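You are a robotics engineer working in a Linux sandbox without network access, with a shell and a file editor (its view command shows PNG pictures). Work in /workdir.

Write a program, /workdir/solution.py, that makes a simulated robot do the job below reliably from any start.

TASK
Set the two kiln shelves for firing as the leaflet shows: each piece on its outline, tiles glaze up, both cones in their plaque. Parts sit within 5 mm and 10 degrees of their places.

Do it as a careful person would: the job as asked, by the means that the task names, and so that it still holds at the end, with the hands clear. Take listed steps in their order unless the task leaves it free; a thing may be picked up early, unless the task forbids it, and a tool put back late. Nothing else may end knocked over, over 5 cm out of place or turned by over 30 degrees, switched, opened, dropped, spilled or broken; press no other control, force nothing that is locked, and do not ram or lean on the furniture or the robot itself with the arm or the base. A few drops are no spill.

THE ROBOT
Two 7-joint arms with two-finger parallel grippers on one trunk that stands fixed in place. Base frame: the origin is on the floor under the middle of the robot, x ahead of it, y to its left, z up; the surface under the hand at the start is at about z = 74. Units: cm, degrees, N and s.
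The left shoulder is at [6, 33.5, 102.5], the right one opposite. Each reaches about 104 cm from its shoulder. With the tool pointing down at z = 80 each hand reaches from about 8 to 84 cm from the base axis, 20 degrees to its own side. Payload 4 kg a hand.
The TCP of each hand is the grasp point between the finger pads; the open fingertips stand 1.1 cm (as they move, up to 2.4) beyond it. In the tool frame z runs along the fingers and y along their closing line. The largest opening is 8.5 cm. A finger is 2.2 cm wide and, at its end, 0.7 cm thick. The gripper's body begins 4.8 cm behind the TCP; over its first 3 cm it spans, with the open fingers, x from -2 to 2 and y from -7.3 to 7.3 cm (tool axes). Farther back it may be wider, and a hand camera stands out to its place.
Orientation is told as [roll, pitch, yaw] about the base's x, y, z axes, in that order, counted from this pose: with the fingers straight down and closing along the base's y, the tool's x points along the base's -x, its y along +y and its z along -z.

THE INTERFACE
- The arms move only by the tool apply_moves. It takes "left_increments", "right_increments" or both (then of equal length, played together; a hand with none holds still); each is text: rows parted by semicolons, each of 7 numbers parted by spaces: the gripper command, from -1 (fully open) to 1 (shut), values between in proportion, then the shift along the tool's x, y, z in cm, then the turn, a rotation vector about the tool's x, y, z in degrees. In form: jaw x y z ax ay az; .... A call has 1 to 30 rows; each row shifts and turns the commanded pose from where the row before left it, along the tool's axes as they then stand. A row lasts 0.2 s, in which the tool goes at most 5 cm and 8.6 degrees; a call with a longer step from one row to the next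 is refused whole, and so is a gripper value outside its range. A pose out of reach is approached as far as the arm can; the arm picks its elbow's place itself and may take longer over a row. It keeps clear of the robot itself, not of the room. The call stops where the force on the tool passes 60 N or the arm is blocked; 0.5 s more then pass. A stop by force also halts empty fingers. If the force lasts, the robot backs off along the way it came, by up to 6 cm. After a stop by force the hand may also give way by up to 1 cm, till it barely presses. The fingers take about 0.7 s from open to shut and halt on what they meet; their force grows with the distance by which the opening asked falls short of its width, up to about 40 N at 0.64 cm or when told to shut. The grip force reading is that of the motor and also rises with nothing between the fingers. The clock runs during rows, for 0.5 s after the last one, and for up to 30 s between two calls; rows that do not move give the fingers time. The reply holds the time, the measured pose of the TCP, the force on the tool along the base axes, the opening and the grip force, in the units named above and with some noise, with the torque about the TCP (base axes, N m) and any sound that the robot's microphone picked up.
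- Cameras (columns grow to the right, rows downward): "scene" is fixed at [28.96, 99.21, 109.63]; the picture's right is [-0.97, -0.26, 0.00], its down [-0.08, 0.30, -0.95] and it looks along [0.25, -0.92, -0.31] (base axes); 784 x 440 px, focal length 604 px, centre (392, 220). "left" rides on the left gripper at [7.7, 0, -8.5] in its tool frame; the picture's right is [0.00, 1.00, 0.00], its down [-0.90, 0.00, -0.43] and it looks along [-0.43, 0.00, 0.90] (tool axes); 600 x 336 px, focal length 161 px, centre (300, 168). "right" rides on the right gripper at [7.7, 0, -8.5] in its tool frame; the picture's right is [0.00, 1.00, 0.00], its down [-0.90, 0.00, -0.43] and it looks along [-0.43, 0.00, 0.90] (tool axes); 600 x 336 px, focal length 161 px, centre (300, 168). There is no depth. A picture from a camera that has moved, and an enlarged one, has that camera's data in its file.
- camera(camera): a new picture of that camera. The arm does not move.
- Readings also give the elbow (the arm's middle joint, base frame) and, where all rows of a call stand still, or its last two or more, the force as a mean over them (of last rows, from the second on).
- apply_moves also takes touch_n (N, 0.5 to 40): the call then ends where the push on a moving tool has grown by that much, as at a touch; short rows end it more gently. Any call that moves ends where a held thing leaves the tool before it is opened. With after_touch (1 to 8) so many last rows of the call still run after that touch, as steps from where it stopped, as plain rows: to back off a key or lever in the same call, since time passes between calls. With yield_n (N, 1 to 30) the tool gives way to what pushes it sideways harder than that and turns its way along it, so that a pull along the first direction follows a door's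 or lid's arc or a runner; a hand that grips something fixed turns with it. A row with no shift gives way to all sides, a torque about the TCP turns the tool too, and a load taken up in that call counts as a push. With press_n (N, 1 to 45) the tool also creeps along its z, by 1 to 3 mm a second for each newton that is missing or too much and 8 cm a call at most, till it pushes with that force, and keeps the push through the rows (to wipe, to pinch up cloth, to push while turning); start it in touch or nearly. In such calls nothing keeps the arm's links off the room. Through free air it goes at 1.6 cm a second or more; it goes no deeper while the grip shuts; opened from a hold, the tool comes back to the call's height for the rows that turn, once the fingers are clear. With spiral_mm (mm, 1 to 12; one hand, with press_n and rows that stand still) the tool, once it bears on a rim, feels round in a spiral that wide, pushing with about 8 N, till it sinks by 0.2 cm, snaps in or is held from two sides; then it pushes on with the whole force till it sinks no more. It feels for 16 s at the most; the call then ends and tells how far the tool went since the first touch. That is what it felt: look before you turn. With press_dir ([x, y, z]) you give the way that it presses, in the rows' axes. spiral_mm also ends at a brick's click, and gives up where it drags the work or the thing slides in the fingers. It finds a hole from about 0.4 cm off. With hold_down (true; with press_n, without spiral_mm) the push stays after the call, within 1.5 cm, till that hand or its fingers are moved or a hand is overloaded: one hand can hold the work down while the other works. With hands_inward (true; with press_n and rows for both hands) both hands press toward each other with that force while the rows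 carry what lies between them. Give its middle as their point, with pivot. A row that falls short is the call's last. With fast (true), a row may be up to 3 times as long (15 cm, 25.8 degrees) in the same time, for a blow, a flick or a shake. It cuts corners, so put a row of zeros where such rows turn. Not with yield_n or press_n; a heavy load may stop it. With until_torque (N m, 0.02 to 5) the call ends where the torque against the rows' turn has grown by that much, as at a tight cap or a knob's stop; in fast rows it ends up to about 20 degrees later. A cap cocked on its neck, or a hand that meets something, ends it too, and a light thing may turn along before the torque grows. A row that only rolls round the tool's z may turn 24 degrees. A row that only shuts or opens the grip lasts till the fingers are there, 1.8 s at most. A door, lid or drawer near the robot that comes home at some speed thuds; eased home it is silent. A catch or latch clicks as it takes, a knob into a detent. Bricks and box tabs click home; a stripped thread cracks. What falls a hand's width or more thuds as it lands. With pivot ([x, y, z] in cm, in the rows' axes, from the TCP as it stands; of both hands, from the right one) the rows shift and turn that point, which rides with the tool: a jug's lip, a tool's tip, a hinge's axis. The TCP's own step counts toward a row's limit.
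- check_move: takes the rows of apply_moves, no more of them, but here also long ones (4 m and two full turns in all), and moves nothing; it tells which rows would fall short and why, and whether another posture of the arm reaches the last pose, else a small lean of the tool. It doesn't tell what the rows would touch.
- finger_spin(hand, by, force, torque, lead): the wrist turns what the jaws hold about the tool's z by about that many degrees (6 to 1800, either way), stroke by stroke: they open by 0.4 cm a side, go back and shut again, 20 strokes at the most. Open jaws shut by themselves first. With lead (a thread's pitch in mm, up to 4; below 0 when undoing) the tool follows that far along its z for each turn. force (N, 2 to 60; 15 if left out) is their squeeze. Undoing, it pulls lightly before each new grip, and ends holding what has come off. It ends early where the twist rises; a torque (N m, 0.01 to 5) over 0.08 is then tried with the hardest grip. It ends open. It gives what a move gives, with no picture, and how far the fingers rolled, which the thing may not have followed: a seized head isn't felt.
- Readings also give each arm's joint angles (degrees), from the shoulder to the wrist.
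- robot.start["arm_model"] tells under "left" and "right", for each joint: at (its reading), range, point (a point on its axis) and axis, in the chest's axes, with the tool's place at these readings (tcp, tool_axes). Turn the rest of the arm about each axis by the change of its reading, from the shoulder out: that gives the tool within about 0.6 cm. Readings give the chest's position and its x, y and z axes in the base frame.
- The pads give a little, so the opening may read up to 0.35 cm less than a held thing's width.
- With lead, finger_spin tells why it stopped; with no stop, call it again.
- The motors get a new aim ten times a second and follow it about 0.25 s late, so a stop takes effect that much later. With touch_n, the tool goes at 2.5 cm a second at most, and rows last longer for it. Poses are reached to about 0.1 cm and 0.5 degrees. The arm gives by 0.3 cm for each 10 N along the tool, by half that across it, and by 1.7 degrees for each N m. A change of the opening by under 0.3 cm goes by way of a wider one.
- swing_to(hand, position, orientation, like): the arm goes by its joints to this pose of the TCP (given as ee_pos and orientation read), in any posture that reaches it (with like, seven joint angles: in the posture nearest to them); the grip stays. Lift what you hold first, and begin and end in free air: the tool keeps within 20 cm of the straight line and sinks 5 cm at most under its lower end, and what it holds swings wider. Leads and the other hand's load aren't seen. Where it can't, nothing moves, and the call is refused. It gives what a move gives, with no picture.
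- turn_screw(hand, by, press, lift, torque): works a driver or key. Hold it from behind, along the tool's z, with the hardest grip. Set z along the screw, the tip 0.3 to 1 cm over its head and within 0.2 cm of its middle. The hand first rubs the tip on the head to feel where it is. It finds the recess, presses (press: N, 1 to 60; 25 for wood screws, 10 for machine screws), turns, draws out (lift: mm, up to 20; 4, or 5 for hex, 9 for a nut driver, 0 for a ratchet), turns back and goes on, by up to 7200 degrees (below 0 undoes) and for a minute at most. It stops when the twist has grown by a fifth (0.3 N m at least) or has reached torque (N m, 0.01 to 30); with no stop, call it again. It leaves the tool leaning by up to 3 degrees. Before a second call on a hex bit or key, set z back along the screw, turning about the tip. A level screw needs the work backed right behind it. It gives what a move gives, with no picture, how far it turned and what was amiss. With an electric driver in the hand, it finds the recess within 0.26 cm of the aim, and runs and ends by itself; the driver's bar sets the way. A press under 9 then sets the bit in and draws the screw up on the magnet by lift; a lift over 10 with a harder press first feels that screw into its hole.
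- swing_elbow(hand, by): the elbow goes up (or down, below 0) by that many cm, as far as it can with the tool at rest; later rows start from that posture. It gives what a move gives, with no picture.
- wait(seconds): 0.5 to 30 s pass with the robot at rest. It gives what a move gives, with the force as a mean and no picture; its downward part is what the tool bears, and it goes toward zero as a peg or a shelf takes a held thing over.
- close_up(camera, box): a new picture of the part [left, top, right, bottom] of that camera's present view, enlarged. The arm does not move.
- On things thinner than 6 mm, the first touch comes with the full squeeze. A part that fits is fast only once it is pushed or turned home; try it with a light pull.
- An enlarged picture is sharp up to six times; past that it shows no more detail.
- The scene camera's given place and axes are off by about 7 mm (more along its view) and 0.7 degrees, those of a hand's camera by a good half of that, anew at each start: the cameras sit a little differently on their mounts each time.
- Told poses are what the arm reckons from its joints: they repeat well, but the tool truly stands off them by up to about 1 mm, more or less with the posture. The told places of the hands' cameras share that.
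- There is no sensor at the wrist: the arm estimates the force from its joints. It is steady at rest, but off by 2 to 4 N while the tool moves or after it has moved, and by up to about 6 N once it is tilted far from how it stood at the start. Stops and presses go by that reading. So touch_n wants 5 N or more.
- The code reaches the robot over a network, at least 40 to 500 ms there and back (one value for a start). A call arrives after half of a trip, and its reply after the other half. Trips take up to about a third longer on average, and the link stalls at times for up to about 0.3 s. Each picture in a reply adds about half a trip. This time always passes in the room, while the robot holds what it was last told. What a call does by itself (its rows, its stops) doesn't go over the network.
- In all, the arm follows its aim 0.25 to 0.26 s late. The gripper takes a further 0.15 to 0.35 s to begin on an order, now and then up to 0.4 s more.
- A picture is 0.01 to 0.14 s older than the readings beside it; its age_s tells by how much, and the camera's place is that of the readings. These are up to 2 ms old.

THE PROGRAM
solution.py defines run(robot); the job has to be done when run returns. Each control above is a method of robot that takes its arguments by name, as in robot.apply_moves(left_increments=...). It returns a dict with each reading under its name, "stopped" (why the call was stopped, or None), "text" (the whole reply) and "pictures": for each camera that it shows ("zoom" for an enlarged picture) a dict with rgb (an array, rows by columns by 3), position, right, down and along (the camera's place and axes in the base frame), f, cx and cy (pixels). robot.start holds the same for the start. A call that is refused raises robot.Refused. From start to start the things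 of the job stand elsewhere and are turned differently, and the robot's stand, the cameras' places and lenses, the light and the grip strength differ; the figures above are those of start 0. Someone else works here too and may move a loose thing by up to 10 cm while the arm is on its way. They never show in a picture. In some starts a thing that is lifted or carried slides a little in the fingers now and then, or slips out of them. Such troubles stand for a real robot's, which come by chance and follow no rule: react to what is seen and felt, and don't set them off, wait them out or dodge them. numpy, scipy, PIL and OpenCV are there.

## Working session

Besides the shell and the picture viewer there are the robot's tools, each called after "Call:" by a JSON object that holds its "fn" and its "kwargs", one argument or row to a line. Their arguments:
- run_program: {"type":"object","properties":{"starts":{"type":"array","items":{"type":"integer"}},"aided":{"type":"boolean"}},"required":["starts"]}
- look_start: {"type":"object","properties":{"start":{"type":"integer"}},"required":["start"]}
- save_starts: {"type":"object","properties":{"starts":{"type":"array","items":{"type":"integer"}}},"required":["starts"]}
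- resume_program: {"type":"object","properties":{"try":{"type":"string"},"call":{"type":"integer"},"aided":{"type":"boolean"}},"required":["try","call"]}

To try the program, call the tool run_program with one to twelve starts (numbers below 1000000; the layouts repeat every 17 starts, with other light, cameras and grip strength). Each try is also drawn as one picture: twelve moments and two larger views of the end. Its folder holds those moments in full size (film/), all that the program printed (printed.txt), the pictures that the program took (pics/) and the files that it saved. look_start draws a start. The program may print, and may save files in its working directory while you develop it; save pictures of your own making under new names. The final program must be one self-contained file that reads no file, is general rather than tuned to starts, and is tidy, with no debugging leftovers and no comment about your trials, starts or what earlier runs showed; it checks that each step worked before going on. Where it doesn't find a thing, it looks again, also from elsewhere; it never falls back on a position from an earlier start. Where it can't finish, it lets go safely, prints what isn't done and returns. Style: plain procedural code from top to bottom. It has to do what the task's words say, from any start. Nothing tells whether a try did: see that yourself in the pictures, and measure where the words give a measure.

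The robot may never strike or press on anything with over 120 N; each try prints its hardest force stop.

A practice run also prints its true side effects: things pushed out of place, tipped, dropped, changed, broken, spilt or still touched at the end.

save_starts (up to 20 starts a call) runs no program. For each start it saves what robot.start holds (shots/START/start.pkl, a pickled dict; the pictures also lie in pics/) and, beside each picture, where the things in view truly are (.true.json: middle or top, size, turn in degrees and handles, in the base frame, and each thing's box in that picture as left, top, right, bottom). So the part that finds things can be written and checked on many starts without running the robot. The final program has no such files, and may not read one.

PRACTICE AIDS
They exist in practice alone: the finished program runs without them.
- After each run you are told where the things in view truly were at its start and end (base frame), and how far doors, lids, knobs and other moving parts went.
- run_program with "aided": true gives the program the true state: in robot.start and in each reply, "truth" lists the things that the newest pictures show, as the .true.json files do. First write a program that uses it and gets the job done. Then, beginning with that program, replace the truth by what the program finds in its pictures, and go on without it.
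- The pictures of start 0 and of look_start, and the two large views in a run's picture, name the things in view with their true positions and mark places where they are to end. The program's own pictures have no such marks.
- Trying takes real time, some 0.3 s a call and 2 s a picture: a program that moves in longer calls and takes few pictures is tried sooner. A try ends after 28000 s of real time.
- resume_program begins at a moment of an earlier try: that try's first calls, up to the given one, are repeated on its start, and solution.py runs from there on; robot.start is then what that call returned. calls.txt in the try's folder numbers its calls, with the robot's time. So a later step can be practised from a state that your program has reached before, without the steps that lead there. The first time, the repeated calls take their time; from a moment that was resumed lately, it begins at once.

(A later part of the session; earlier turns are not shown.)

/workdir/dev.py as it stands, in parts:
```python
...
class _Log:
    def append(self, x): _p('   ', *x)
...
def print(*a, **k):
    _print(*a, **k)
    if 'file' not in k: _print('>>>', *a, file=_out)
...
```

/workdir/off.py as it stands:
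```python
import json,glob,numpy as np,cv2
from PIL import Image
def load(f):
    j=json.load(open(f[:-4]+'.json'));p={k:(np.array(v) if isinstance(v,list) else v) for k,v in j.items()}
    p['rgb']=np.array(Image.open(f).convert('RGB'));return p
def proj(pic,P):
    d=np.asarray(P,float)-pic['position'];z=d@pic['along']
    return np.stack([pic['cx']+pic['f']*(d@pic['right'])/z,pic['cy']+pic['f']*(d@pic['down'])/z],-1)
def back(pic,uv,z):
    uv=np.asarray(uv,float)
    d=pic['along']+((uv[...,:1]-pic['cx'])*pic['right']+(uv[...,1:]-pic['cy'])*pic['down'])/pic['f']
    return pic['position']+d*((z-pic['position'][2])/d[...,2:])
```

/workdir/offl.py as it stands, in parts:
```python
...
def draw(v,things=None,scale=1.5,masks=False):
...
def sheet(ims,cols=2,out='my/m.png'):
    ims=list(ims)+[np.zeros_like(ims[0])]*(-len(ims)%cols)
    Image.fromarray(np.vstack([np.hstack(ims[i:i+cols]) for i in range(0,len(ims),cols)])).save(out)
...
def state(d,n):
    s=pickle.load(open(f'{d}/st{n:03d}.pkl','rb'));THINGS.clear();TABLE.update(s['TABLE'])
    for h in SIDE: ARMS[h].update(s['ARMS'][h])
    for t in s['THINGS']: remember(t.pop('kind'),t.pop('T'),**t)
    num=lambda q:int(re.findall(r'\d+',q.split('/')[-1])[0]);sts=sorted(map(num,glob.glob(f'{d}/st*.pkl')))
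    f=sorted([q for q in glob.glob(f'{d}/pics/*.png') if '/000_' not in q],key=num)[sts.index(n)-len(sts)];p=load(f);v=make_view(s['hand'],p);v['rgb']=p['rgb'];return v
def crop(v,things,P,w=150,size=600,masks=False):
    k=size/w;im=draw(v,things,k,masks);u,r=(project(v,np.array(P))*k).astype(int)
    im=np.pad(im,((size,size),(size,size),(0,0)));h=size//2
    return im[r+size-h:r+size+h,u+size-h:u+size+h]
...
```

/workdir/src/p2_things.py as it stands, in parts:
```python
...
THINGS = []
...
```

```bash
cd /workdir; python3 - <<'E'
import pickle,glob,re
fs=sorted(glob.glob('runs/044_start60/tr*.pkl'))
last=None
for f in fs:
    n=int(f[-7:-4])
    if n<330: continue
    t=pickle.load(open(f,'rb'))
    o=[(q.get('name'),q.get('centre'),q.get('yaw')) for q in t if ('oblong' in q.get('name','') and q['centre'][1]<-10)]
    print(n,o,len(t)) if o!=last else None
    last=o
E
cat > t29.py <<'E'
from offl import *
d='runs/044_start60';ims=[]
for n in (372,375,450,453):
    v=state(d,n);ims.append(draw(v,[t for t in THINGS if t['kind'] in('oblong','upper shelf','liner','plaque')],1.3))
print([i.shape for i in ims]);sheet(ims)
E
python3 t29.py
```

```text
330 [] 16
334 [('small oblong', [53.1, -17.5, 85.2], -89.0)] 16
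337 [('small oblong', [53.2, -17.2, 84.6], -89.0)] 16
338 [('small oblong', [53.4, -17.3, 83.4], -89.0)] 16
339 [('small oblong', [53.4, -17.3, 83.3], -88.0)] 16
344 [] 16
358 [('small oblong', [53.4, -17.3, 83.3], -88.0)] 16
362 [] 16
[(437, 780, 3), (437, 780, 3), (437, 780, 3), (437, 780, 3)]
```

View /workdir/my/m.png

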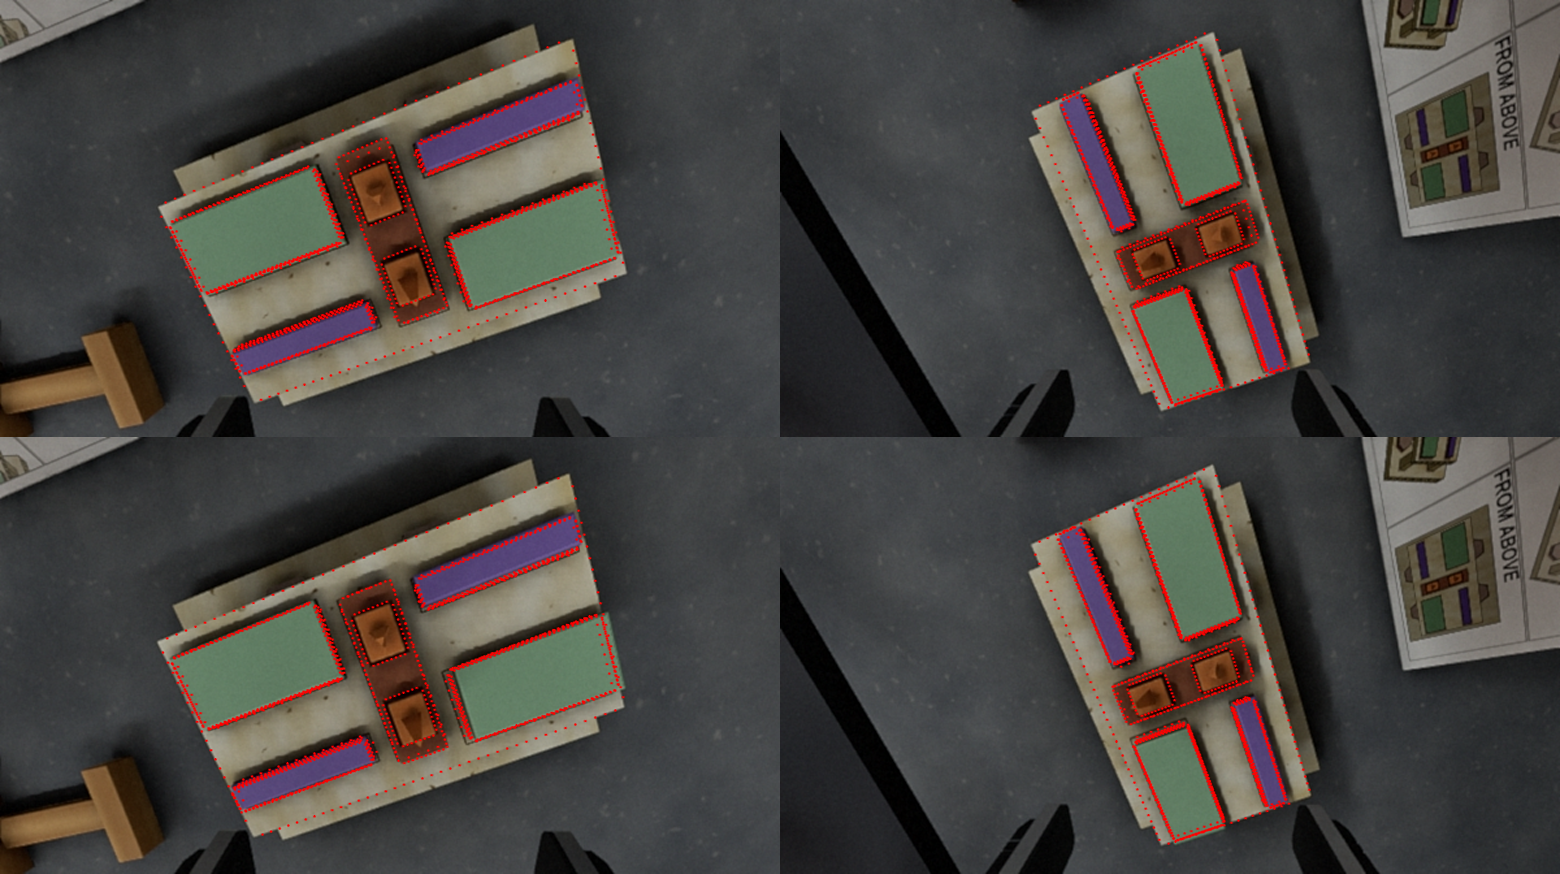

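```bash
cd /workdir; cat src/p2_things.py; sed -n 1,140p src/p6_plan.py
```

```text
# ---------------------------------------------------------------- the kit (origins at the middle of the foot)

def dots(segments, spacing):
    """Points along the segments, with the segments' directions."""
    points, ways = [], []
    for a, b in segments:
        n = max(1, round(norm(b - a) / spacing) - 1)
        points += [a + (b - a) * (k + 1) / (n + 1) for k in range(n)]
        ways += [(b - a) / norm(b - a)] * n
    return np.array(points).reshape(-1, 3), np.array(ways).reshape(-1, 3)


def shape(solids, edges=(), lines=(), bevels=(), rims=(), feet=(), spacing=0.3, **facts):
    """A form: its solids, and what to look for in pictures.

    Lines are drawn ones, bevels show only in outline, rims are brighter on their inner side and feet darker."""
    groups = edges, lines, bevels, rims, feet
    points, ways = dots([segment for group in groups for segment in group], spacing)
    sort = np.repeat(["edge", "line", "bevel", "rim", "foot"], [len(dots(group, spacing)[0]) for group in groups])
    return {"solids": solids, "opaque": solids, "painted": [s["corners"] for s in solids],
            "glazed": False, "flat": False, "points": points, "ways": ways, "sort": sort, **facts}


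def shelf_shape(length, width, height, outlines):
    top = rect(length, width, height)
    lines = [line for outline in outlines for line in ring(outline + height * UP)]
    return shape([solid(top, rect(length, width, 0))], rims=ring(top), lines=lines, spacing=0.7,
                 size=(length, width, height), turns=2)


def tile_shape(foot, top, **facts):
    """A bare wall up to the rim, then glaze, with a bevel from the brow to the top."""
    rim, brow = foot + 0.72 * UP, foot + 0.88 * UP
    return shape([solid(foot, brow, top)], bevels=ring(brow) + ring(top), rims=ring(rim), feet=ring(foot),
                 painted=[np.vstack([rim, top])], glazed=True, flat=True, bites=[BITE], **facts)


HEXAGON_SPOTS = [(0, 3.342), (0, -3.342), *product((5.786, -5.786), [0]), *product((5.786, -5.786), (6.684, -6.684))]
PROP_SPOTS = list(product((11.77, -11.77), (5.586, -5.586)))
LINER_SPOTS = [(8.278, 4.19), (-8.278, -4.19)]
OBLONG_SPOTS = [(8.278, -3.591), (-8.278, 3.591)]
POCKET_SPOTS = [(2.8, 0), (-2.8, 0)]
BITE = 0.12
STAND_HEIGHT = 3.5
STAND_BARS = [(2.7, 9.3, STAND_HEIGHT, 7), (2.7, 9.3, STAND_HEIGHT, -7), (12, 3.1, 1.8, 0)]
PROP = rect(2.69, 2.69, 0), rect(2.69, 2.69, 5.05)
PLAQUE = rect(11.2, 3.4, 0), rect(11.2, 3.4, 1.2)
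POCKETS = [edge for s in POCKET_SPOTS for edge in ring(rect(3.34, 2.74, 1.2, *s)) + ring(rect(2.94, 2.34, 1, *s))]
CARD = np.array([[15.2, 21.05, 26.5], [0, 21.05, 0.3], [0, -21.05, 0.3], [15.2, -21.05, 26.5]])
CONE_BASE = rect(2.77, 2.17, 0), rect(2.77, 2.17, 1.92)
CONE_SPIRE = polygon(3, 0.77, 1.92, 0.11), polygon(3, 0.26, 6.18, 0.6)

# turns: how many ways round it fits. holds: the camera's side and the width between the fingers.
# bites: the fingertips' height over its foot. slack: how far from its middle it may be held.
FORMS = {
    "bottom shelf": shelf_shape(30, 22, 2.2, [polygon(6, 3.077, 0, *s) for s in HEXAGON_SPOTS]
                                + [rect(3.04, 3.04, 0, *s) for s in PROP_SPOTS]),
    "upper shelf": shelf_shape(28, 15, 1.5, [rect(3.64, 11.42, 0)] + [rect(10.42, 2.14, 0, *s) for s in LINER_SPOTS]
                               + [rect(10.42, 5.335, 0, *s) for s in OBLONG_SPOTS]),
    "hexagon": tile_shape(polygon(6, 2.91, 0), polygon(6, 2.81, 1.03),
                          turns=6, holds=[(a, 5.08) for a in range(0, 360, 60)], slack=[0]),
    "liner": tile_shape(rect(10.12, 1.86, 0), rect(9.94, 1.68, 1.03),
                        turns=2, holds=[(0, 1.9), (180, 1.9)], slack=[0, 2, -2, 3.8, -3.8]),
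    "oblong": tile_shape(rect(10.12, 5.04, 0), rect(9.94, 4.86, 1.03),
                         turns=2, holds=[(0, 5.08), (180, 5.08)], slack=[0, 2, -2]),
    "prop": shape([solid(*PROP)], prism(*PROP) + ring(polygon(12, 0.66, 5.05)),
                  turns=4, holds=[(a, 2.8) for a in range(0, 360, 90)], bites=[2.0, 3.0], slack=[0]),
    "plaque": shape([solid(*PLAQUE)], prism(*PLAQUE) + POCKETS, opaque=[solid(PLAQUE[0], PLAQUE[0] + UP)],
                    flat=True, turns=2, holds=[(0, 3.4), (180, 3.4)], bites=[BITE], slack=[0, 2, -2]),
    "cone": shape([solid(*CONE_BASE), solid(*CONE_SPIRE)], prism(*CONE_BASE) + prism(*CONE_SPIRE)[3:], spacing=0.2,
                  turns=1, holds=[(0, 2.2), (180, 2.2), (90, 2.8), (270, 2.8)], bites=[1.05], slack=[0]),
    "stand": shape([solid(rect(a, b, 0, x), rect(a, b, top, x)) for a, b, top, x in STAND_BARS]),
    "leaflet": shape([solid(rect(20.4, 42.1, 0, 10.2), CARD)], rims=ring(CARD)[:3], spacing=1.5),
    "wall": shape([solid(rect(4, 300, 0, 22.2), rect(4, 300, 80, 22.2))]),
}

# What each kind of piece goes on, and where on it.
SEATS = {
    "hexagon": ("bottom shelf", [pose(*s, 2.2) for s in HEXAGON_SPOTS]),
    "prop": ("bottom shelf", [pose(*s, 2.2) for s in PROP_SPOTS]),
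    "upper shelf": ("bottom shelf", [pose(z=7.28)]),
    "plaque": ("upper shelf", [pose(z=1.5, yaw=90)]),
    "liner": ("upper shelf", [pose(*s, 1.5) for s in LINER_SPOTS]),
    "oblong": ("upper shelf", [pose(*s, 1.5) for s in OBLONG_SPOTS]),
    "cone": ("plaque", [pose(*s, 0.52) for s in POCKET_SPOTS]),
}
PIECES = ("prop", "plaque", "cone", "oblong", "liner", "hexagon")
POSTURES = {"upright": pose(), "upside down": pose(roll=180), "left up": pose(roll=90), "right up": pose(roll=-90),
            "back up": pose(pitch=90), "front up": pose(pitch=-90)}


def corners_of(kind):
    return FORMS[kind]["solids"][0]["corners"]


def radius_of(kind):
    return norm(corners_of(kind)[:, :2], axis=1).max()


def middle_of(kind, T):
    return carry(T, (corners_of(kind).min(axis=0) + corners_of(kind).max(axis=0)) / 2)


def resting(kind, posture):
    """The pose of a piece that lies over the origin in that posture."""
    turn = POSTURES[posture]
    return moved(turn, -np.r_[middle_of(kind, turn)[:2], carry(turn, corners_of(kind))[:, 2].min()])


def posture_of(kind, T):
    """The posture into which a piece so turned would settle."""
    return max(POSTURES, key=lambda name: POSTURES[name][2, :3] @ (T[2, :3] / np.ptp(corners_of(kind), axis=0)))


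# ---------------------------------------------------------------- the robot

SIDE = {"left": 1, "right": -1}
UPPER_ARM, FOREARM, WRIST_TO_TCP = 42.1, 31.4, 31.0
EASY_POSTURE = [-36, 27, 0, 84, 0, 69, 36]
FULL_GAP = 8.5
HAND_BODY = [solid(rect(6, 6, -5.85), polygon(8, 4.8, -11), polygon(8, 4.8, -35), rect(3, 4, -8.5, -5)),
             solid(rect(6, 6, -12.5, 7), rect(3, 5, -7, 8))]


def fingertip(gap):
    """How far the fingertips stand beyond the TCP."""
    return np.sqrt(5.75 ** 2 - (gap / 2 - 0.57) ** 2) - 3.3


@lru_cache(None)
def hand_solids(gap):
    """Both fingers with their links, then the palm and, last, the camera; in the tool's frame."""
    g, tip = gap / 2, fingertip(gap)
    bars = [(1.1, (g, tip), (g + 0.75, tip), (g, tip - 3.8), (g + 0.75, tip - 3.8)),
            (0.9, (g + 0.3, tip - 1.4), (g + 1.4, tip - 1.9), (g + 3.1, tip - 4.9), (g + 3.1, tip - 5.6),
             (g + 0.3, tip - 5)),
            (1.95, (g + 0.15, tip - 4.2), (g + 0.8, tip - 3.8), (g + 1.4, tip - 4.5), (2.2, -8), (0.7, -7.4)),
            (1.4, (g + 2, tip - 5), (g + 3.1, tip - 5), (6.9, -8.5), (6.2, -9.4), (3, -9))]
    finger = [solid([[s * half, y, z] for y, z in corners for s in (1, -1)]) for half, *corners in bars]
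    return finger + placed(pose(yaw=180), finger) + HAND_BODY


def hand_at(T, gap):
    return placed(T, hand_solids(round(min(gap, FULL_GAP), 1)))


# ---------------------------------------------------------------- what is known so far

ARMS = {hand: {"mount": np.eye(4), "load": [], "asked": FULL_GAP, "missed": []} for hand in SIDE}
TABLE = {"z": 74.0}
THINGS = []
CHECKS = {}


def all_of(kind):
    return [thing for thing in THINGS if thing["kind"] == kind]


def the(kind):
    return next(iter(all_of(kind)), None)


def set_pose(thing, T):
    """A thing's bulk reaches down to the table: what is clear of it can be lowered there from above."""
    solids = placed(T, FORMS[thing["kind"]]["solids"])
    bulk = [solid(s["corners"] + 0.1 * UP, s["corners"] * [1, 1, 0]) for s in solids]
    thing.update(T=T, solids=solids, bulk=bulk)


def remember(kind, T, **facts):
    """Lost: not seen where it was. Astray: not flat on its foot. Seat: the place that it was seen to sit on."""
    THINGS.append({"kind": kind, "lost": False, "astray": False, "seat": None,
                   "checked": False, "inspected": False, **facts})
    set_pose(THINGS[-1], T)
    return THINGS[-1]


def foot_of(thing):
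    return levels(thing["solids"])[0]


def top_of(thing):
    return levels(thing["solids"])[1]


def others(*things):
    return [other for other in THINGS if not any(other is thing for thing in things)]


def load_on(thing):
    """What is seated on this thing."""
    return [other for other in THINGS if other["seat"] is not None and SEATS[other["kind"]][0] == thing["kind"]]


def set_pose_with_load(thing, T):
    for other in load_on(thing):
        set_pose_with_load(other, T @ inv(thing["T"]) @ other["T"])
    set_pose(thing, T)


def unseat(piece):
    for thing in (*load_on(piece), piece):
        thing.update(seat=None, checked=False)


def forget(*things):
    THINGS[:] = others(*things)


def seats_of(kinds):
    return [(kind, seat) for kind in kinds for seat in range(len(SEATS[kind][1]))]


def empty_seats(kinds):
    taken = [(thing["kind"], thing["seat"]) for thing in THINGS if not thing["lost"]]
    return [place for place in seats_of(kinds) if place not in taken]


def solids_of(things):
    return [s for thing in things for s in thing["solids"]]


# ---------------------------------------------------------------- choosing how to move a piece

HOVER = 6.5
APPROACH = 1.8
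RELEASE = 0.6


@lru_cache(None)
def grips(kind, posture):
    """The ways to hold a piece that lies so: the tool's pose in its frame, the width held, and a cost.

    The steeply pitched ones can bring a fallen piece back to its feet."""
    form, rest, found = FORMS[kind], resting(kind, posture), []
    pitches, slack, bites = (0, 12, 22, 32, 45, -12, -22, -32), form["slack"], form["bites"]
    if posture != "upright":
        pitches, slack, bites = (0, 22, 45, 52, 58, -32, -38), [*slack, 0.6, -0.6], [BITE + 0.08]
    for (facing, width), pitch, offset, bite in product(form["holds"], pitches, slack, bites):
        closing, lean = rest[:3, :3] @ heading(facing + 90), np.sin(np.radians(pitch))
        if abs(closing[2]) < 0.1:
            tip = heading(bearing(closing) - 90) * (offset + 0.6 * lean) + (bite + 1.1 * abs(lean)) * UP
            G = inv(rest) @ tool_pose(*tip, bearing(closing) - 90, pitch) @ pose(z=-fingertip(width))
            rights = pitch == 45 if form["flat"] else not -30 < pitch < 50 and G[2, 2] < 0
            cost = max(pitch / 8, -pitch / 5) + abs(offset) + 3 * (width - form["holds"][0][1] + bite - bites[0])
            handy = cost < 4.5 if posture == "upright" else rights
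            found.append({"G": G, "width": width, "cost": cost, "handy": handy})
    return found


def grips_at(kind, T):
    return grips(kind, posture_of(kind, T))


def all_turns(kind, T):
    turns = FORMS[kind]["turns"]
    return [T @ pose(yaw=360 * k / turns) for k in range(turns)]


def crowding(gaps, things):
    """A cost for these gaps, and the loose pieces that would first have to be moved away."""
    blockers = [thing for thing, gap in zip(things, gaps) if gap < 0.3]
    if any(thing["kind"] not in PIECES or thing["seat"] is not None for thing in blockers):
        return np.inf, []
    return 8 * np.max(1 - gaps[gaps >= 0.3], initial=0) + 30 * len(blockers), blockers


def room_at(piece, T, grip, opening, arriving):
    """The crowding of the hand, opened by that much, at the piece's pose T; if arriving, of the piece too."""
    body = placed(T, FORMS[piece["kind"]]["solids"])
    fingers = hand_at(T @ grip["G"], grip["width"] + opening)
    floor, lowest = levels(body)[0], levels(fingers)[0]
    if lowest < floor + 0.05 or abs((T @ grip["G"])[2, 1]) > 0.35:
        return np.inf, []
    things = [t for t in others(piece) if top_of(t) > floor + 0.3
              and not (t["kind"] == SEATS[piece["kind"]][0] and top_of(t) < lowest and floor > t["T"][2, 3] + 0.2)]
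    return crowding(gaps_to(fingers + body * arriving, things), things)


def arm_cost(hand, T):
    return (strain(hand, T) + strain(hand, moved(T, HOVER * UP))) / 2


def pick_cost(hand, T):
    """The cost for the arm of picking at this pose; least if the hand already hovers over it."""
    way = apart(ARMS[hand]["aim"], moved(T, HOVER * UP))
    return arm_cost(hand, T) + min(way @ [0.4, 0.12], 3) + way[0] / 50


def put_cost(hand, piece, T, grip):
    return arm_cost(hand, T @ grip["G"]) + room_at(piece, T, grip, RELEASE, True)[0]


def room_to_pick(piece, grip):
    """The crowding of the hand that takes this piece, its blockers, and by how much the fingers had best open."""
    rooms = [(*room_at(piece, piece["T"], grip, opening, False), opening) for opening in (1.4, RELEASE)]
    return min(rooms, key=lambda room: room[0] - 2 * room[2])


def best_plan(pieces, goals):
    """The cheapest way for one hand to bring one of the pieces to one of the goals (pose, cost), or None."""
    holds, options = grips_at(pieces[0]["kind"], pieces[0]["T"]), []
    for (g, grip), hand in product(enumerate(holds), SIDE):
        if min(strain(hand, piece["T"] @ grip["G"]) for piece in pieces) == np.inf:
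            continue
        puts = [(cost + arm_cost(hand, goal @ grip["G"]), k) for k, (goal, cost) in enumerate(goals)
                if (goal @ grip["G"])[2, 2] < -0.5]
        for p, piece in enumerate(pieces):
            T = piece["T"] @ grip["G"]
            cost = grip["cost"] + pick_cost(hand, T)
            options += [(cost + onward + norm(goals[k][0][:3, 3] - T[:3, 3]) / 20, hand, p, g, k) for onward, k in puts]

    @lru_cache(None)
    def picking(p, g):
        return room_to_pick(pieces[p], holds[g])

    @lru_cache(None)
    def putting(p, g, k):
        return room_at(pieces[p], goals[k][0], holds[g], RELEASE, True)

    best, least = None, np.inf
    for cost, hand, p, g, k in sorted(options):
        if cost >= least:
            break
        (near, blockers, opening), (far, more) = picking(p, g), putting(p, g, k)
        if cost + near + far < least:
            least = cost + near + far
            best = {"hand": hand, "piece": pieces[p], "grip": holds[g], "opening": opening,
                    "goal": goals[k][0], "blockers": blockers + more, "cost": least,
                    "sites": [pieces[p]["T"][:3, 3], goals[k][0][:3, 3]]}
    return best


def meeting(giver, given, taken):
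    """The pose over the table in which both hands hold a piece by these grips, leaning alike toward each other."""
    a, b, T = given["G"][:3, 2], taken["G"][:3, 2], np.eye(4)
    up, left = -(a + b) / norm(a + b), SIDE[giver] * (b - a) / norm(b - a)
    T[:3, :3] = np.cross(left, up), left, up
    return moved(T, [52, 0, TABLE["z"] + 22] - carry(T, given["G"][:3, 3]))


def plan_handover(piece):
    """The cheapest way for one hand to lift a piece that lies upside down and pass it to the other, or None."""
    kind, options = piece["kind"], []
    for giver, taker in (("left", "right"), ("right", "left")) if posture_of(kind, piece["T"]) == "upside down" else ():
        for given, taken in product(grips_at(kind, piece["T"]), grips(kind, "upright")):
            if given["G"][:3, 2] @ taken["G"][:3, 2] > -0.3:
                T = meeting(giver, given, taken)
                cost = (given["cost"] + taken["cost"] + pick_cost(giver, piece["T"] @ given["G"])
                        + strain(giver, T @ given["G"]) + strain(taker, T @ taken["G"]) - 20 * (T @ given["G"])[2, 2])
                options.append((cost, giver, taker, given, taken))
    best, least = None, np.inf
    for cost, giver, taker, given, taken in sorted(options, key=lambda option: option[0]):
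        if cost >= least:
            break
        hands = [swept(hand_at(g["G"], g["width"] + 0.5), -HOVER * g["G"][:3, 2]) for g in (given, taken)]
        cost += np.interp(distances(*hands).min(), (0.25, 0.3, 1.5), (np.inf, 10, 0))
        near, blockers, opening = room_to_pick(piece, given) if cost < least else (0, [], 0)
        if cost + near < least:
            least = cost + near
            best = {"hand": giver, "piece": piece, "grip": given, "opening": opening, "taker": taker, "taken": taken,
                    "blockers": blockers, "cost": least, "sites": [piece["T"][:3, 3]]}
```

```bash
cd /workdir; python3 t28.py 'runs/044_start*' ; python3 - <<'E'
import pickle,numpy as np
np.set_printoptions(precision=2,floatmode='fixed',sign=' ',suppress=True)
rows=pickle.load(open('my/t28.pkl','rb'))
for r in rows: print(r['d'][5:],r['n'],r['hand'][0],'p%3d'%round(r['pitch']),'ln%2d'%round(r['lean']),'err',r['err'][:2],'ndg',r['nudge'][:2],'ih',r['ih'][:2],'low',r['low'],'pre',r['pre'][:2],'F',r['F'],np.array(r['ss']))
E
grep -h "inspect plaque\|seat plaque" runs/044_start*/log.txt | paste -sd' ' | fold -w 200
```

```text
044_start51 365 l p 12 ln 1 err [-0.06 -0.02] ndg [-0.00 -0.01] ih [ 0.21  0.03] low [ 0.06  0.08  0.08] pre [-0.04 -0.07] F [-0.60 -0.10  2.10] [ 0.99  0.83]
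044_start51 378 l p 22 ln 1 err [-0.09  0.01] ndg [-0.01 -0.01] ih [ 0.20  0.03] low [ 0.06  0.09  0.09] pre [-0.05 -0.08] F [ 0.48 -2.01  2.30] [ 1.00  1.00]
044_start52 358 l p 12 ln-1 err [ 0.01 -0.14] ndg [ 0.01 -0.10] ih [-0.10 -0.00] low [-0.02  0.03  0.00] pre [-0.01 -0.05] F [-0.92 -0.56  0.60] [ 1.00  1.00]
044_start52 371 l p  0 ln-1 err [ 0.12 -0.12] ndg [ 0.03 -0.05] ih [-0.18 -0.01] low [-0.01 -0.03  0.03] pre [ 0.06 -0.04] F [ 0.87  0.97 -0.50] [ 1.00  1.00]
044_start53 329 l p  0 ln-1 err [ 0.01 -0.01] ndg [-0.02  0.03] ih [-0.00  0.11] low [-0.02 -0.04 -0.04] pre [-0.00  0.07] F [-0.70 -0.12 -1.20] [ 0.98  1.00]
044_start53 344 l p 32 ln-1 err [-0.15 -0.04] ndg [-0.12  0.01] ih [-0.00  0.11] low [-0.03 -0.02  0.10] pre [ 0.09 -0.02] F [ 0.16  1.21  3.00] [ 1.00  0.97]
044_start54 407 l p  0 ln 1 err [-0.04 -0.16] ndg [-0.04 -0.09] ih [-0.05  0.04] low [-0.04 -0.07  0.00] pre [ 0.04  0.01] F [ 0.38 -0.17 -1.30] [ 0.99  1.00]
044_start54 420 l p 12 ln 1 err [ 0.04  0.02] ndg [-0.01 -0.01] ih [-0.10  0.06] low [ 0.04  0.06  0.03] pre [-0.02 -0.09] F [ 0.29 -1.25  1.50] [ 1.00  0.99]
044_start55 430 l p  8 ln 1 err [-0.10  0.11] ndg [-0.06  0.08] ih [-0.05 -0.13] low [ 0.04  0.01  0.14] pre [-0.02 -0.04] F [ 0.28 -1.40  0.80] [ 1.00  1.00]
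044_start55 443 l p 12 ln 1 err [ 0.01  0.19] ndg [-0.00  0.17] ih [ 0.14 -0.12] low [ 0.01  0.03  0.04] pre [-0.00 -0.01] F [-0.60 -0.19  2.10] [ 0.98  0.71]
044_start55 456 l p  0 ln 1 err [-0.00  0.02] ndg [-0.06  0.02] ih [ 0.08 -0.12] low [ 0.01 -0.00  0.01] pre [-0.01 -0.01] F [-1.12  0.17 -0.20] [ 0.98  1.00]
044_start56 322 l p 32 ln 1 err [-0.04 -0.02] ndg [ 0.02 -0.04] ih [ 0.13 -0.01] low [ 0.03  0.07  0.06] pre [-0.02 -0.07] F [-0.19  1.00  1.30] [ 1.00  1.00]
044_start56 336 l p 12 ln 1 err [-0.06 -0.01] ndg [-0.01  0.02] ih [ 0.10 -0.00] low [ 0.02  0.01 -0.02] pre [-0.01  0.00] F [ 1.01  0.39 -1.40] [ 0.91  0.82]
044_start57 368 r p 22 ln-1 err [ 0.07  0.07] ndg [ 0.02 -0.00] ih [-0.16 -0.00] low [ 0.04  0.06 -0.02] pre [ 0.01 -0.06] F [ 1.19 -0.61 -1.00] [ 1.00  1.00]
044_start57 382 l p 22 ln-1 err [-0.13  0.04] ndg [-0.06 -0.01] ih [-0.03  0.02] low [ 0.05 -0.01  0.09] pre [-0.17  0.00] F [-0.10 -0.40  5.60] [ 0.90  0.79]
044_start58 347 r p 12 ln 1 err [ 0.01 -0.02] ndg [-0.02 -0.01] ih [-0.05  0.01] low [-0.04 -0.00  0.01] pre [ 0.08  0.04] F [-0.89  1.36  2.20] [ 0.98  0.82]
044_start58 362 l p  0 ln-1 err [ 0.04 -0.01] ndg [-0.02 -0.00] ih [ 0.08 -0.01] low [-0.03 -0.04  0.04] pre [-0.02  0.03] F [ 0.92 -0.56  4.00] [ 0.90  1.00]
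044_start59 369 l p 22 ln 1 err [-0.13 -0.03] ndg [-0.07 -0.00] ih [ 0.16 -0.04] low [-0.01  0.02 -0.04] pre [ 0.05 -0.03] F [ 0.70 -0.39  0.50] [ 0.98  1.00]
044_start59 383 l p-12 ln-1 err [ 0.17 -0.13] ndg [ 0.09 -0.12] ih [ 0.05 -0.04] low [ 0.03 -0.06 -0.02] pre [ 0.01  0.07] F [-0.68 -1.01  1.00] [ 0.83  0.99]
044_start60 349 l p 12 ln-1 err [ 0.10 -0.06] ndg [ 0.11 -0.01] ih [-0.06  0.00] low [ 0.00 -0.02  0.00] pre [ 0.07  0.01] F [-0.49 -0.31  0.90] [ 0.88  0.96]
044_start60 362 l p  0 ln 1 err [-0.06  0.04] ndg [-0.07  0.02] ih [-0.20  0.02] low [-0.03  0.02  0.00] pre [ 0.07 -0.03] F [ 0.29  1.00  1.10] [ 1.00  1.00]
044_start60 428 r p  0 ln-1 err [-0.04  0.03] ndg [-0.00  0.02] ih [-0.00  0.03] low [-0.01 -0.06  0.03] pre [-0.03  0.04] F [-1.07 -1.13  0.60] [ 0.96  1.00]
044_start60 441 r p  0 ln-1 err [-0.06  0.08] ndg [-0.07  0.02] ih [ 0.06  0.02] low [ 0.00 -0.02  0.03] pre [ 0.06  0.01] F [ 2.21 -0.66  2.10] [ 0.98  1.00]
044_start61 339 l p  0 ln-1 err [-0.03 -0.04] ndg [ 0.00 -0.01] ih [-0.01  0.02] low [ 0.02 -0.02 -0.05] pre [-0.04  0.01] F [ 0.74  0.31 -0.10] [ 0.99  0.98]
044_start61 352 l p  0 ln-1 err [-0.14 -0.02] ndg [-0.12 -0.03] ih [-0.05  0.02] low [ 0.03  0.01  0.01] pre [-0.02  0.01] F [ 0.94  0.28  1.80] [ 0.97  1.00]
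044_start62 336 l p 12 ln 1 err [ 0.07  0.00] ndg [ 0.10  0.05] ih [ 0.19  0.01] low [ 0.07  0.00  0.09] pre [-0.01 -0.04] F [ 0.19  1.30  3.40] [ 0.99  0.75]
044_start62 349 l p 22 ln 1 err [-0.11  0.01] ndg [-0.04 -0.01] ih [ 0.14  0.01] low [ 0.01  0.05  0.10] pre [ 0.01 -0.05] F [-1.11  0.59  1.70] [ 0.98  1.00]
    seat plaque 0 [0.13 0.05]     inspect plaque 0 0.69 False [0.22 0.42]     seat plaque 0 [0.02 0.5 ]     inspect plaque 0 0.76 False [0.14 0.18]     seat plaque 0 [0.06 0.07]     inspect plaque 0 0
.64 False [0.15 0.54]     seat plaque 0 [0.15 0.04]     inspect plaque 0 0.72 False [0.19 0.  ]     seat plaque 0 [0.11 0.02]     inspect plaque 0 0.75 False [0.19 0.46]     seat plaque 0 [0.07 0.14] 
    inspect plaque 0 0.79 False [0.04 1.31]     seat plaque 0 [0.16 0.28]     inspect plaque 0 0.61 False [0.11 0.91]     seat plaque 0 [0.18 0.43]     seat plaque 0 [0.15 0.15]     inspect plaque 0 0
.74 False [0.2  0.16]     seat plaque 0 [0.07 0.05]     inspect plaque 0 0.81 False [0.09 0.03]     seat plaque 0 [0.08 0.11]     inspect plaque 0 0.53 False [0.27 0.08]     seat plaque 0 [0.29 0.03] 
    seat plaque 0 [0.17 0.09]     inspect plaque 0 0.59 False [0.41 0.19]     seat plaque 0 [0.36 0.45]     seat plaque 0 [0.11 0.02]     inspect plaque 0 0.71 False [0.12 0.14]     seat plaque 0 [0.0
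7 0.13]     inspect plaque 0 0.77 False [0.11 0.06]     seat plaque 0 [0.09 0.02]     inspect plaque 0 0.75 False [0.16 0.11]
```

```bash
cd /workdir; cat > t29.py <<'E'
from offl import *
d='runs/044_start60';ims=[]
for n in (406,411,412,417):
    v=state(d,n);ims.append(crop(v,[t for t in THINGS if t['kind'] in('oblong','plaque')],[54.5,-11,83.5],w=160 if n!=411 else 330,size=600))
print([i.shape for i in ims]);sheet(ims)
E
python3 t29.py; cat src/p3_move.py | sed -n 60,184p
```

```text
[(600, 600, 3), (600, 600, 3), (600, 600, 3), (600, 600, 3)]
    stops = [ARMS[hand]["aim"], *poses]
    return [T for A, B in zip(stops, stops[1:]) for T in leg(hand, A, B, pace)]


def increments(paths):
    """Each hand's path, written as rows."""
    texts = {}
    for hand, path in paths.items():
        jaw = np.clip(1 - 2 * ARMS[hand]["asked"] / FULL_GAP, -1, 1)
        steps = [untwist(inv(A) @ B) for A, B in zip([ARMS[hand]["aim"], *path], path)]
        texts[hand + "_increments"] = ";".join(" ".join(f"{v:.4f}" for v in [jaw, *step]) for step in steps)
    return texts


def play(robot, paths, **options):
    """Move each hand along its path. Tells whether all of them got to the end."""
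    for first in range(0, max(map(len, paths.values())), 30):
        parts = {hand: path[first:first + 30] for hand, path in paths.items()}
        try:
            reply = robot.apply_moves(**increments(parts), **options)
        except robot.Refused:
            return False
        take_readings(reply)
        cut_short = bool(reply["stopped"]) or "out of reach" in reply["text"]
        for hand, part in parts.items():
            arm = ARMS[hand]
            if hand + " hand out of reach" in reply["text"]:
                arm["missed"].append(paths[hand][-1])
            share = 1 if cut_short else 0 if len(paths) == 2 else 0.3
            arm["aim"] = part[-1] @ twist(share * untwist(inv(part[-1]) @ arm["at"]))
        if cut_short:
            return False
    return True


def go(robot, hand, *poses, pace=1.0, **options):
    return play(robot, {hand: through(hand, *poses, pace=pace)}, **options)


def set_gap(robot, hand, gap):
    ARMS[hand]["asked"] = gap
    return play(robot, {hand: [ARMS[hand]["aim"]] * 3})


def gaps_to(solids, things):
    """How near the solids come to each of the things."""
    if not things:
        return np.zeros(0)
    gaps = distances(solids, [s for thing in things for s in thing["bulk"]]).min(axis=0)
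    return np.minimum.reduceat(gaps, np.cumsum([0] + [len(thing["bulk"]) for thing in things[:-1]]))


def way_cost(hand, stops, gap):
    """A cost for going through these poses, which grows steeply when the way is tight or out of reach."""
    path = [T for A, B in zip(stops, stops[1:]) for T in leg(hand, A, B, 0.5)]
    effort = np.minimum([strain(hand, T, leeway=1) for T in path], 90).max()
    room = 1.5
    for T in path:
        body, load = hand_at(T, gap), placed(T, ARMS[hand]["load"])
        # A tall piece needs more room, since it may slide down to the fingertips.
        sag = max(0, levels(load[:1])[1] - levels(body)[0] - 1) if load else 0
        room = min([room, *gaps_to(body + placed(pose(z=-sag), load), THINGS)])
        if room < 0.1:
            break
    return effort + np.interp(room, (0, 0.5, 1.5), (200, 30, 0)) + 0.05 * len(path)


def travel(robot, hand, goal, gap=None):
    """Rise no higher than is needed to clear everything, cross over, and come down to the goal."""
    arm = ARMS[hand]
    start = arm["aim"]
    arm["asked"] = arm["asked"] if gap is None else gap
    middle = (start[:3, 3] + goal[:3, 3]) / 2
    easy = shoulder(hand) + 58 * heading(bearing(middle - shoulder(hand)))
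    plumb = [tool_pose(*tool_numbers(T)[:4]) for T in (start, goal)]
    detours = [[], [(start, middle)], [(goal, middle)], [(start, easy), (goal, easy)], [(T, middle) for T in plumb]]
    lowest = max(goal[2, 3], min(start[2, 3], TABLE["z"] + 18))
    best, least = None, np.inf
    for slanting, extra, detour in product((False, True), (0, 1.5, 3, 4.5, 6, 8, 11, 15), detours):
        cost = extra + 2 * len(detour) + 12 * slanting
        if cost < least:
            spots = [(start, start[:3, 3]), *detour, (goal, goal[:3, 3])]
            stops = [moved(T, np.r_[spot[:2], lowest + extra] - T[:3, 3]) for T, spot in spots]
            if slanting or start[2, 3] > stops[0][2, 3]:
                stops[0] = start
            cost += way_cost(hand, stops, max(arm["asked"], arm["gap"]))
            if cost < least:
                best, least = stops, cost
    return go(robot, hand, best[0], *best, goal, goal)


def lift_elbow(robot, hand):
    sag = raised_elbow(hand, ARMS[hand]["at"])[1][2] - ARMS[hand]["elbow"][2]
    if sag > 1.5:
        with suppress(robot.Refused):
            take_readings(robot.swing_elbow(hand=hand, by=float(sag)))


def twisted(hand):
    """Whether the arm has drifted into a posture that leaves its joints little room."""
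    joints = np.array(ARMS[hand]["joints"])
    return joints[1] < 0 or np.abs(joints[[0, 2, 4]]).max() > 105


def park(robot, hand):
    """Bring the hand to its place at the side, with the arm in its easy posture."""
    arm, rest = ARMS[hand], tool_pose(45, 62 * SIDE[hand], TABLE["z"] + 24, 0)
    if apart(arm["aim"], rest)[0] > 2:
        lift_elbow(robot, hand)
        travel(robot, hand, rest)
    if (twisted(hand) or apart(arm["aim"], rest)[0] > 2) and arm["at"][2, 3] > TABLE["z"] + 18:
        with suppress(robot.Refused):
            place = rest[:3, 3].tolist()
            take_readings(robot.swing_to(hand=hand, position=place, orientation=[0, 0, 180], like=EASY_POSTURE))
            arm.update(aim=arm["at"], missed=[])


def take_turn(robot, hand):
    """Get the other hand out of the way, and this arm's elbow up."""
    park(robot, "left" if hand == "right" else "right")
    if twisted(hand):
        park(robot, hand)
    lift_elbow(robot, hand)
```

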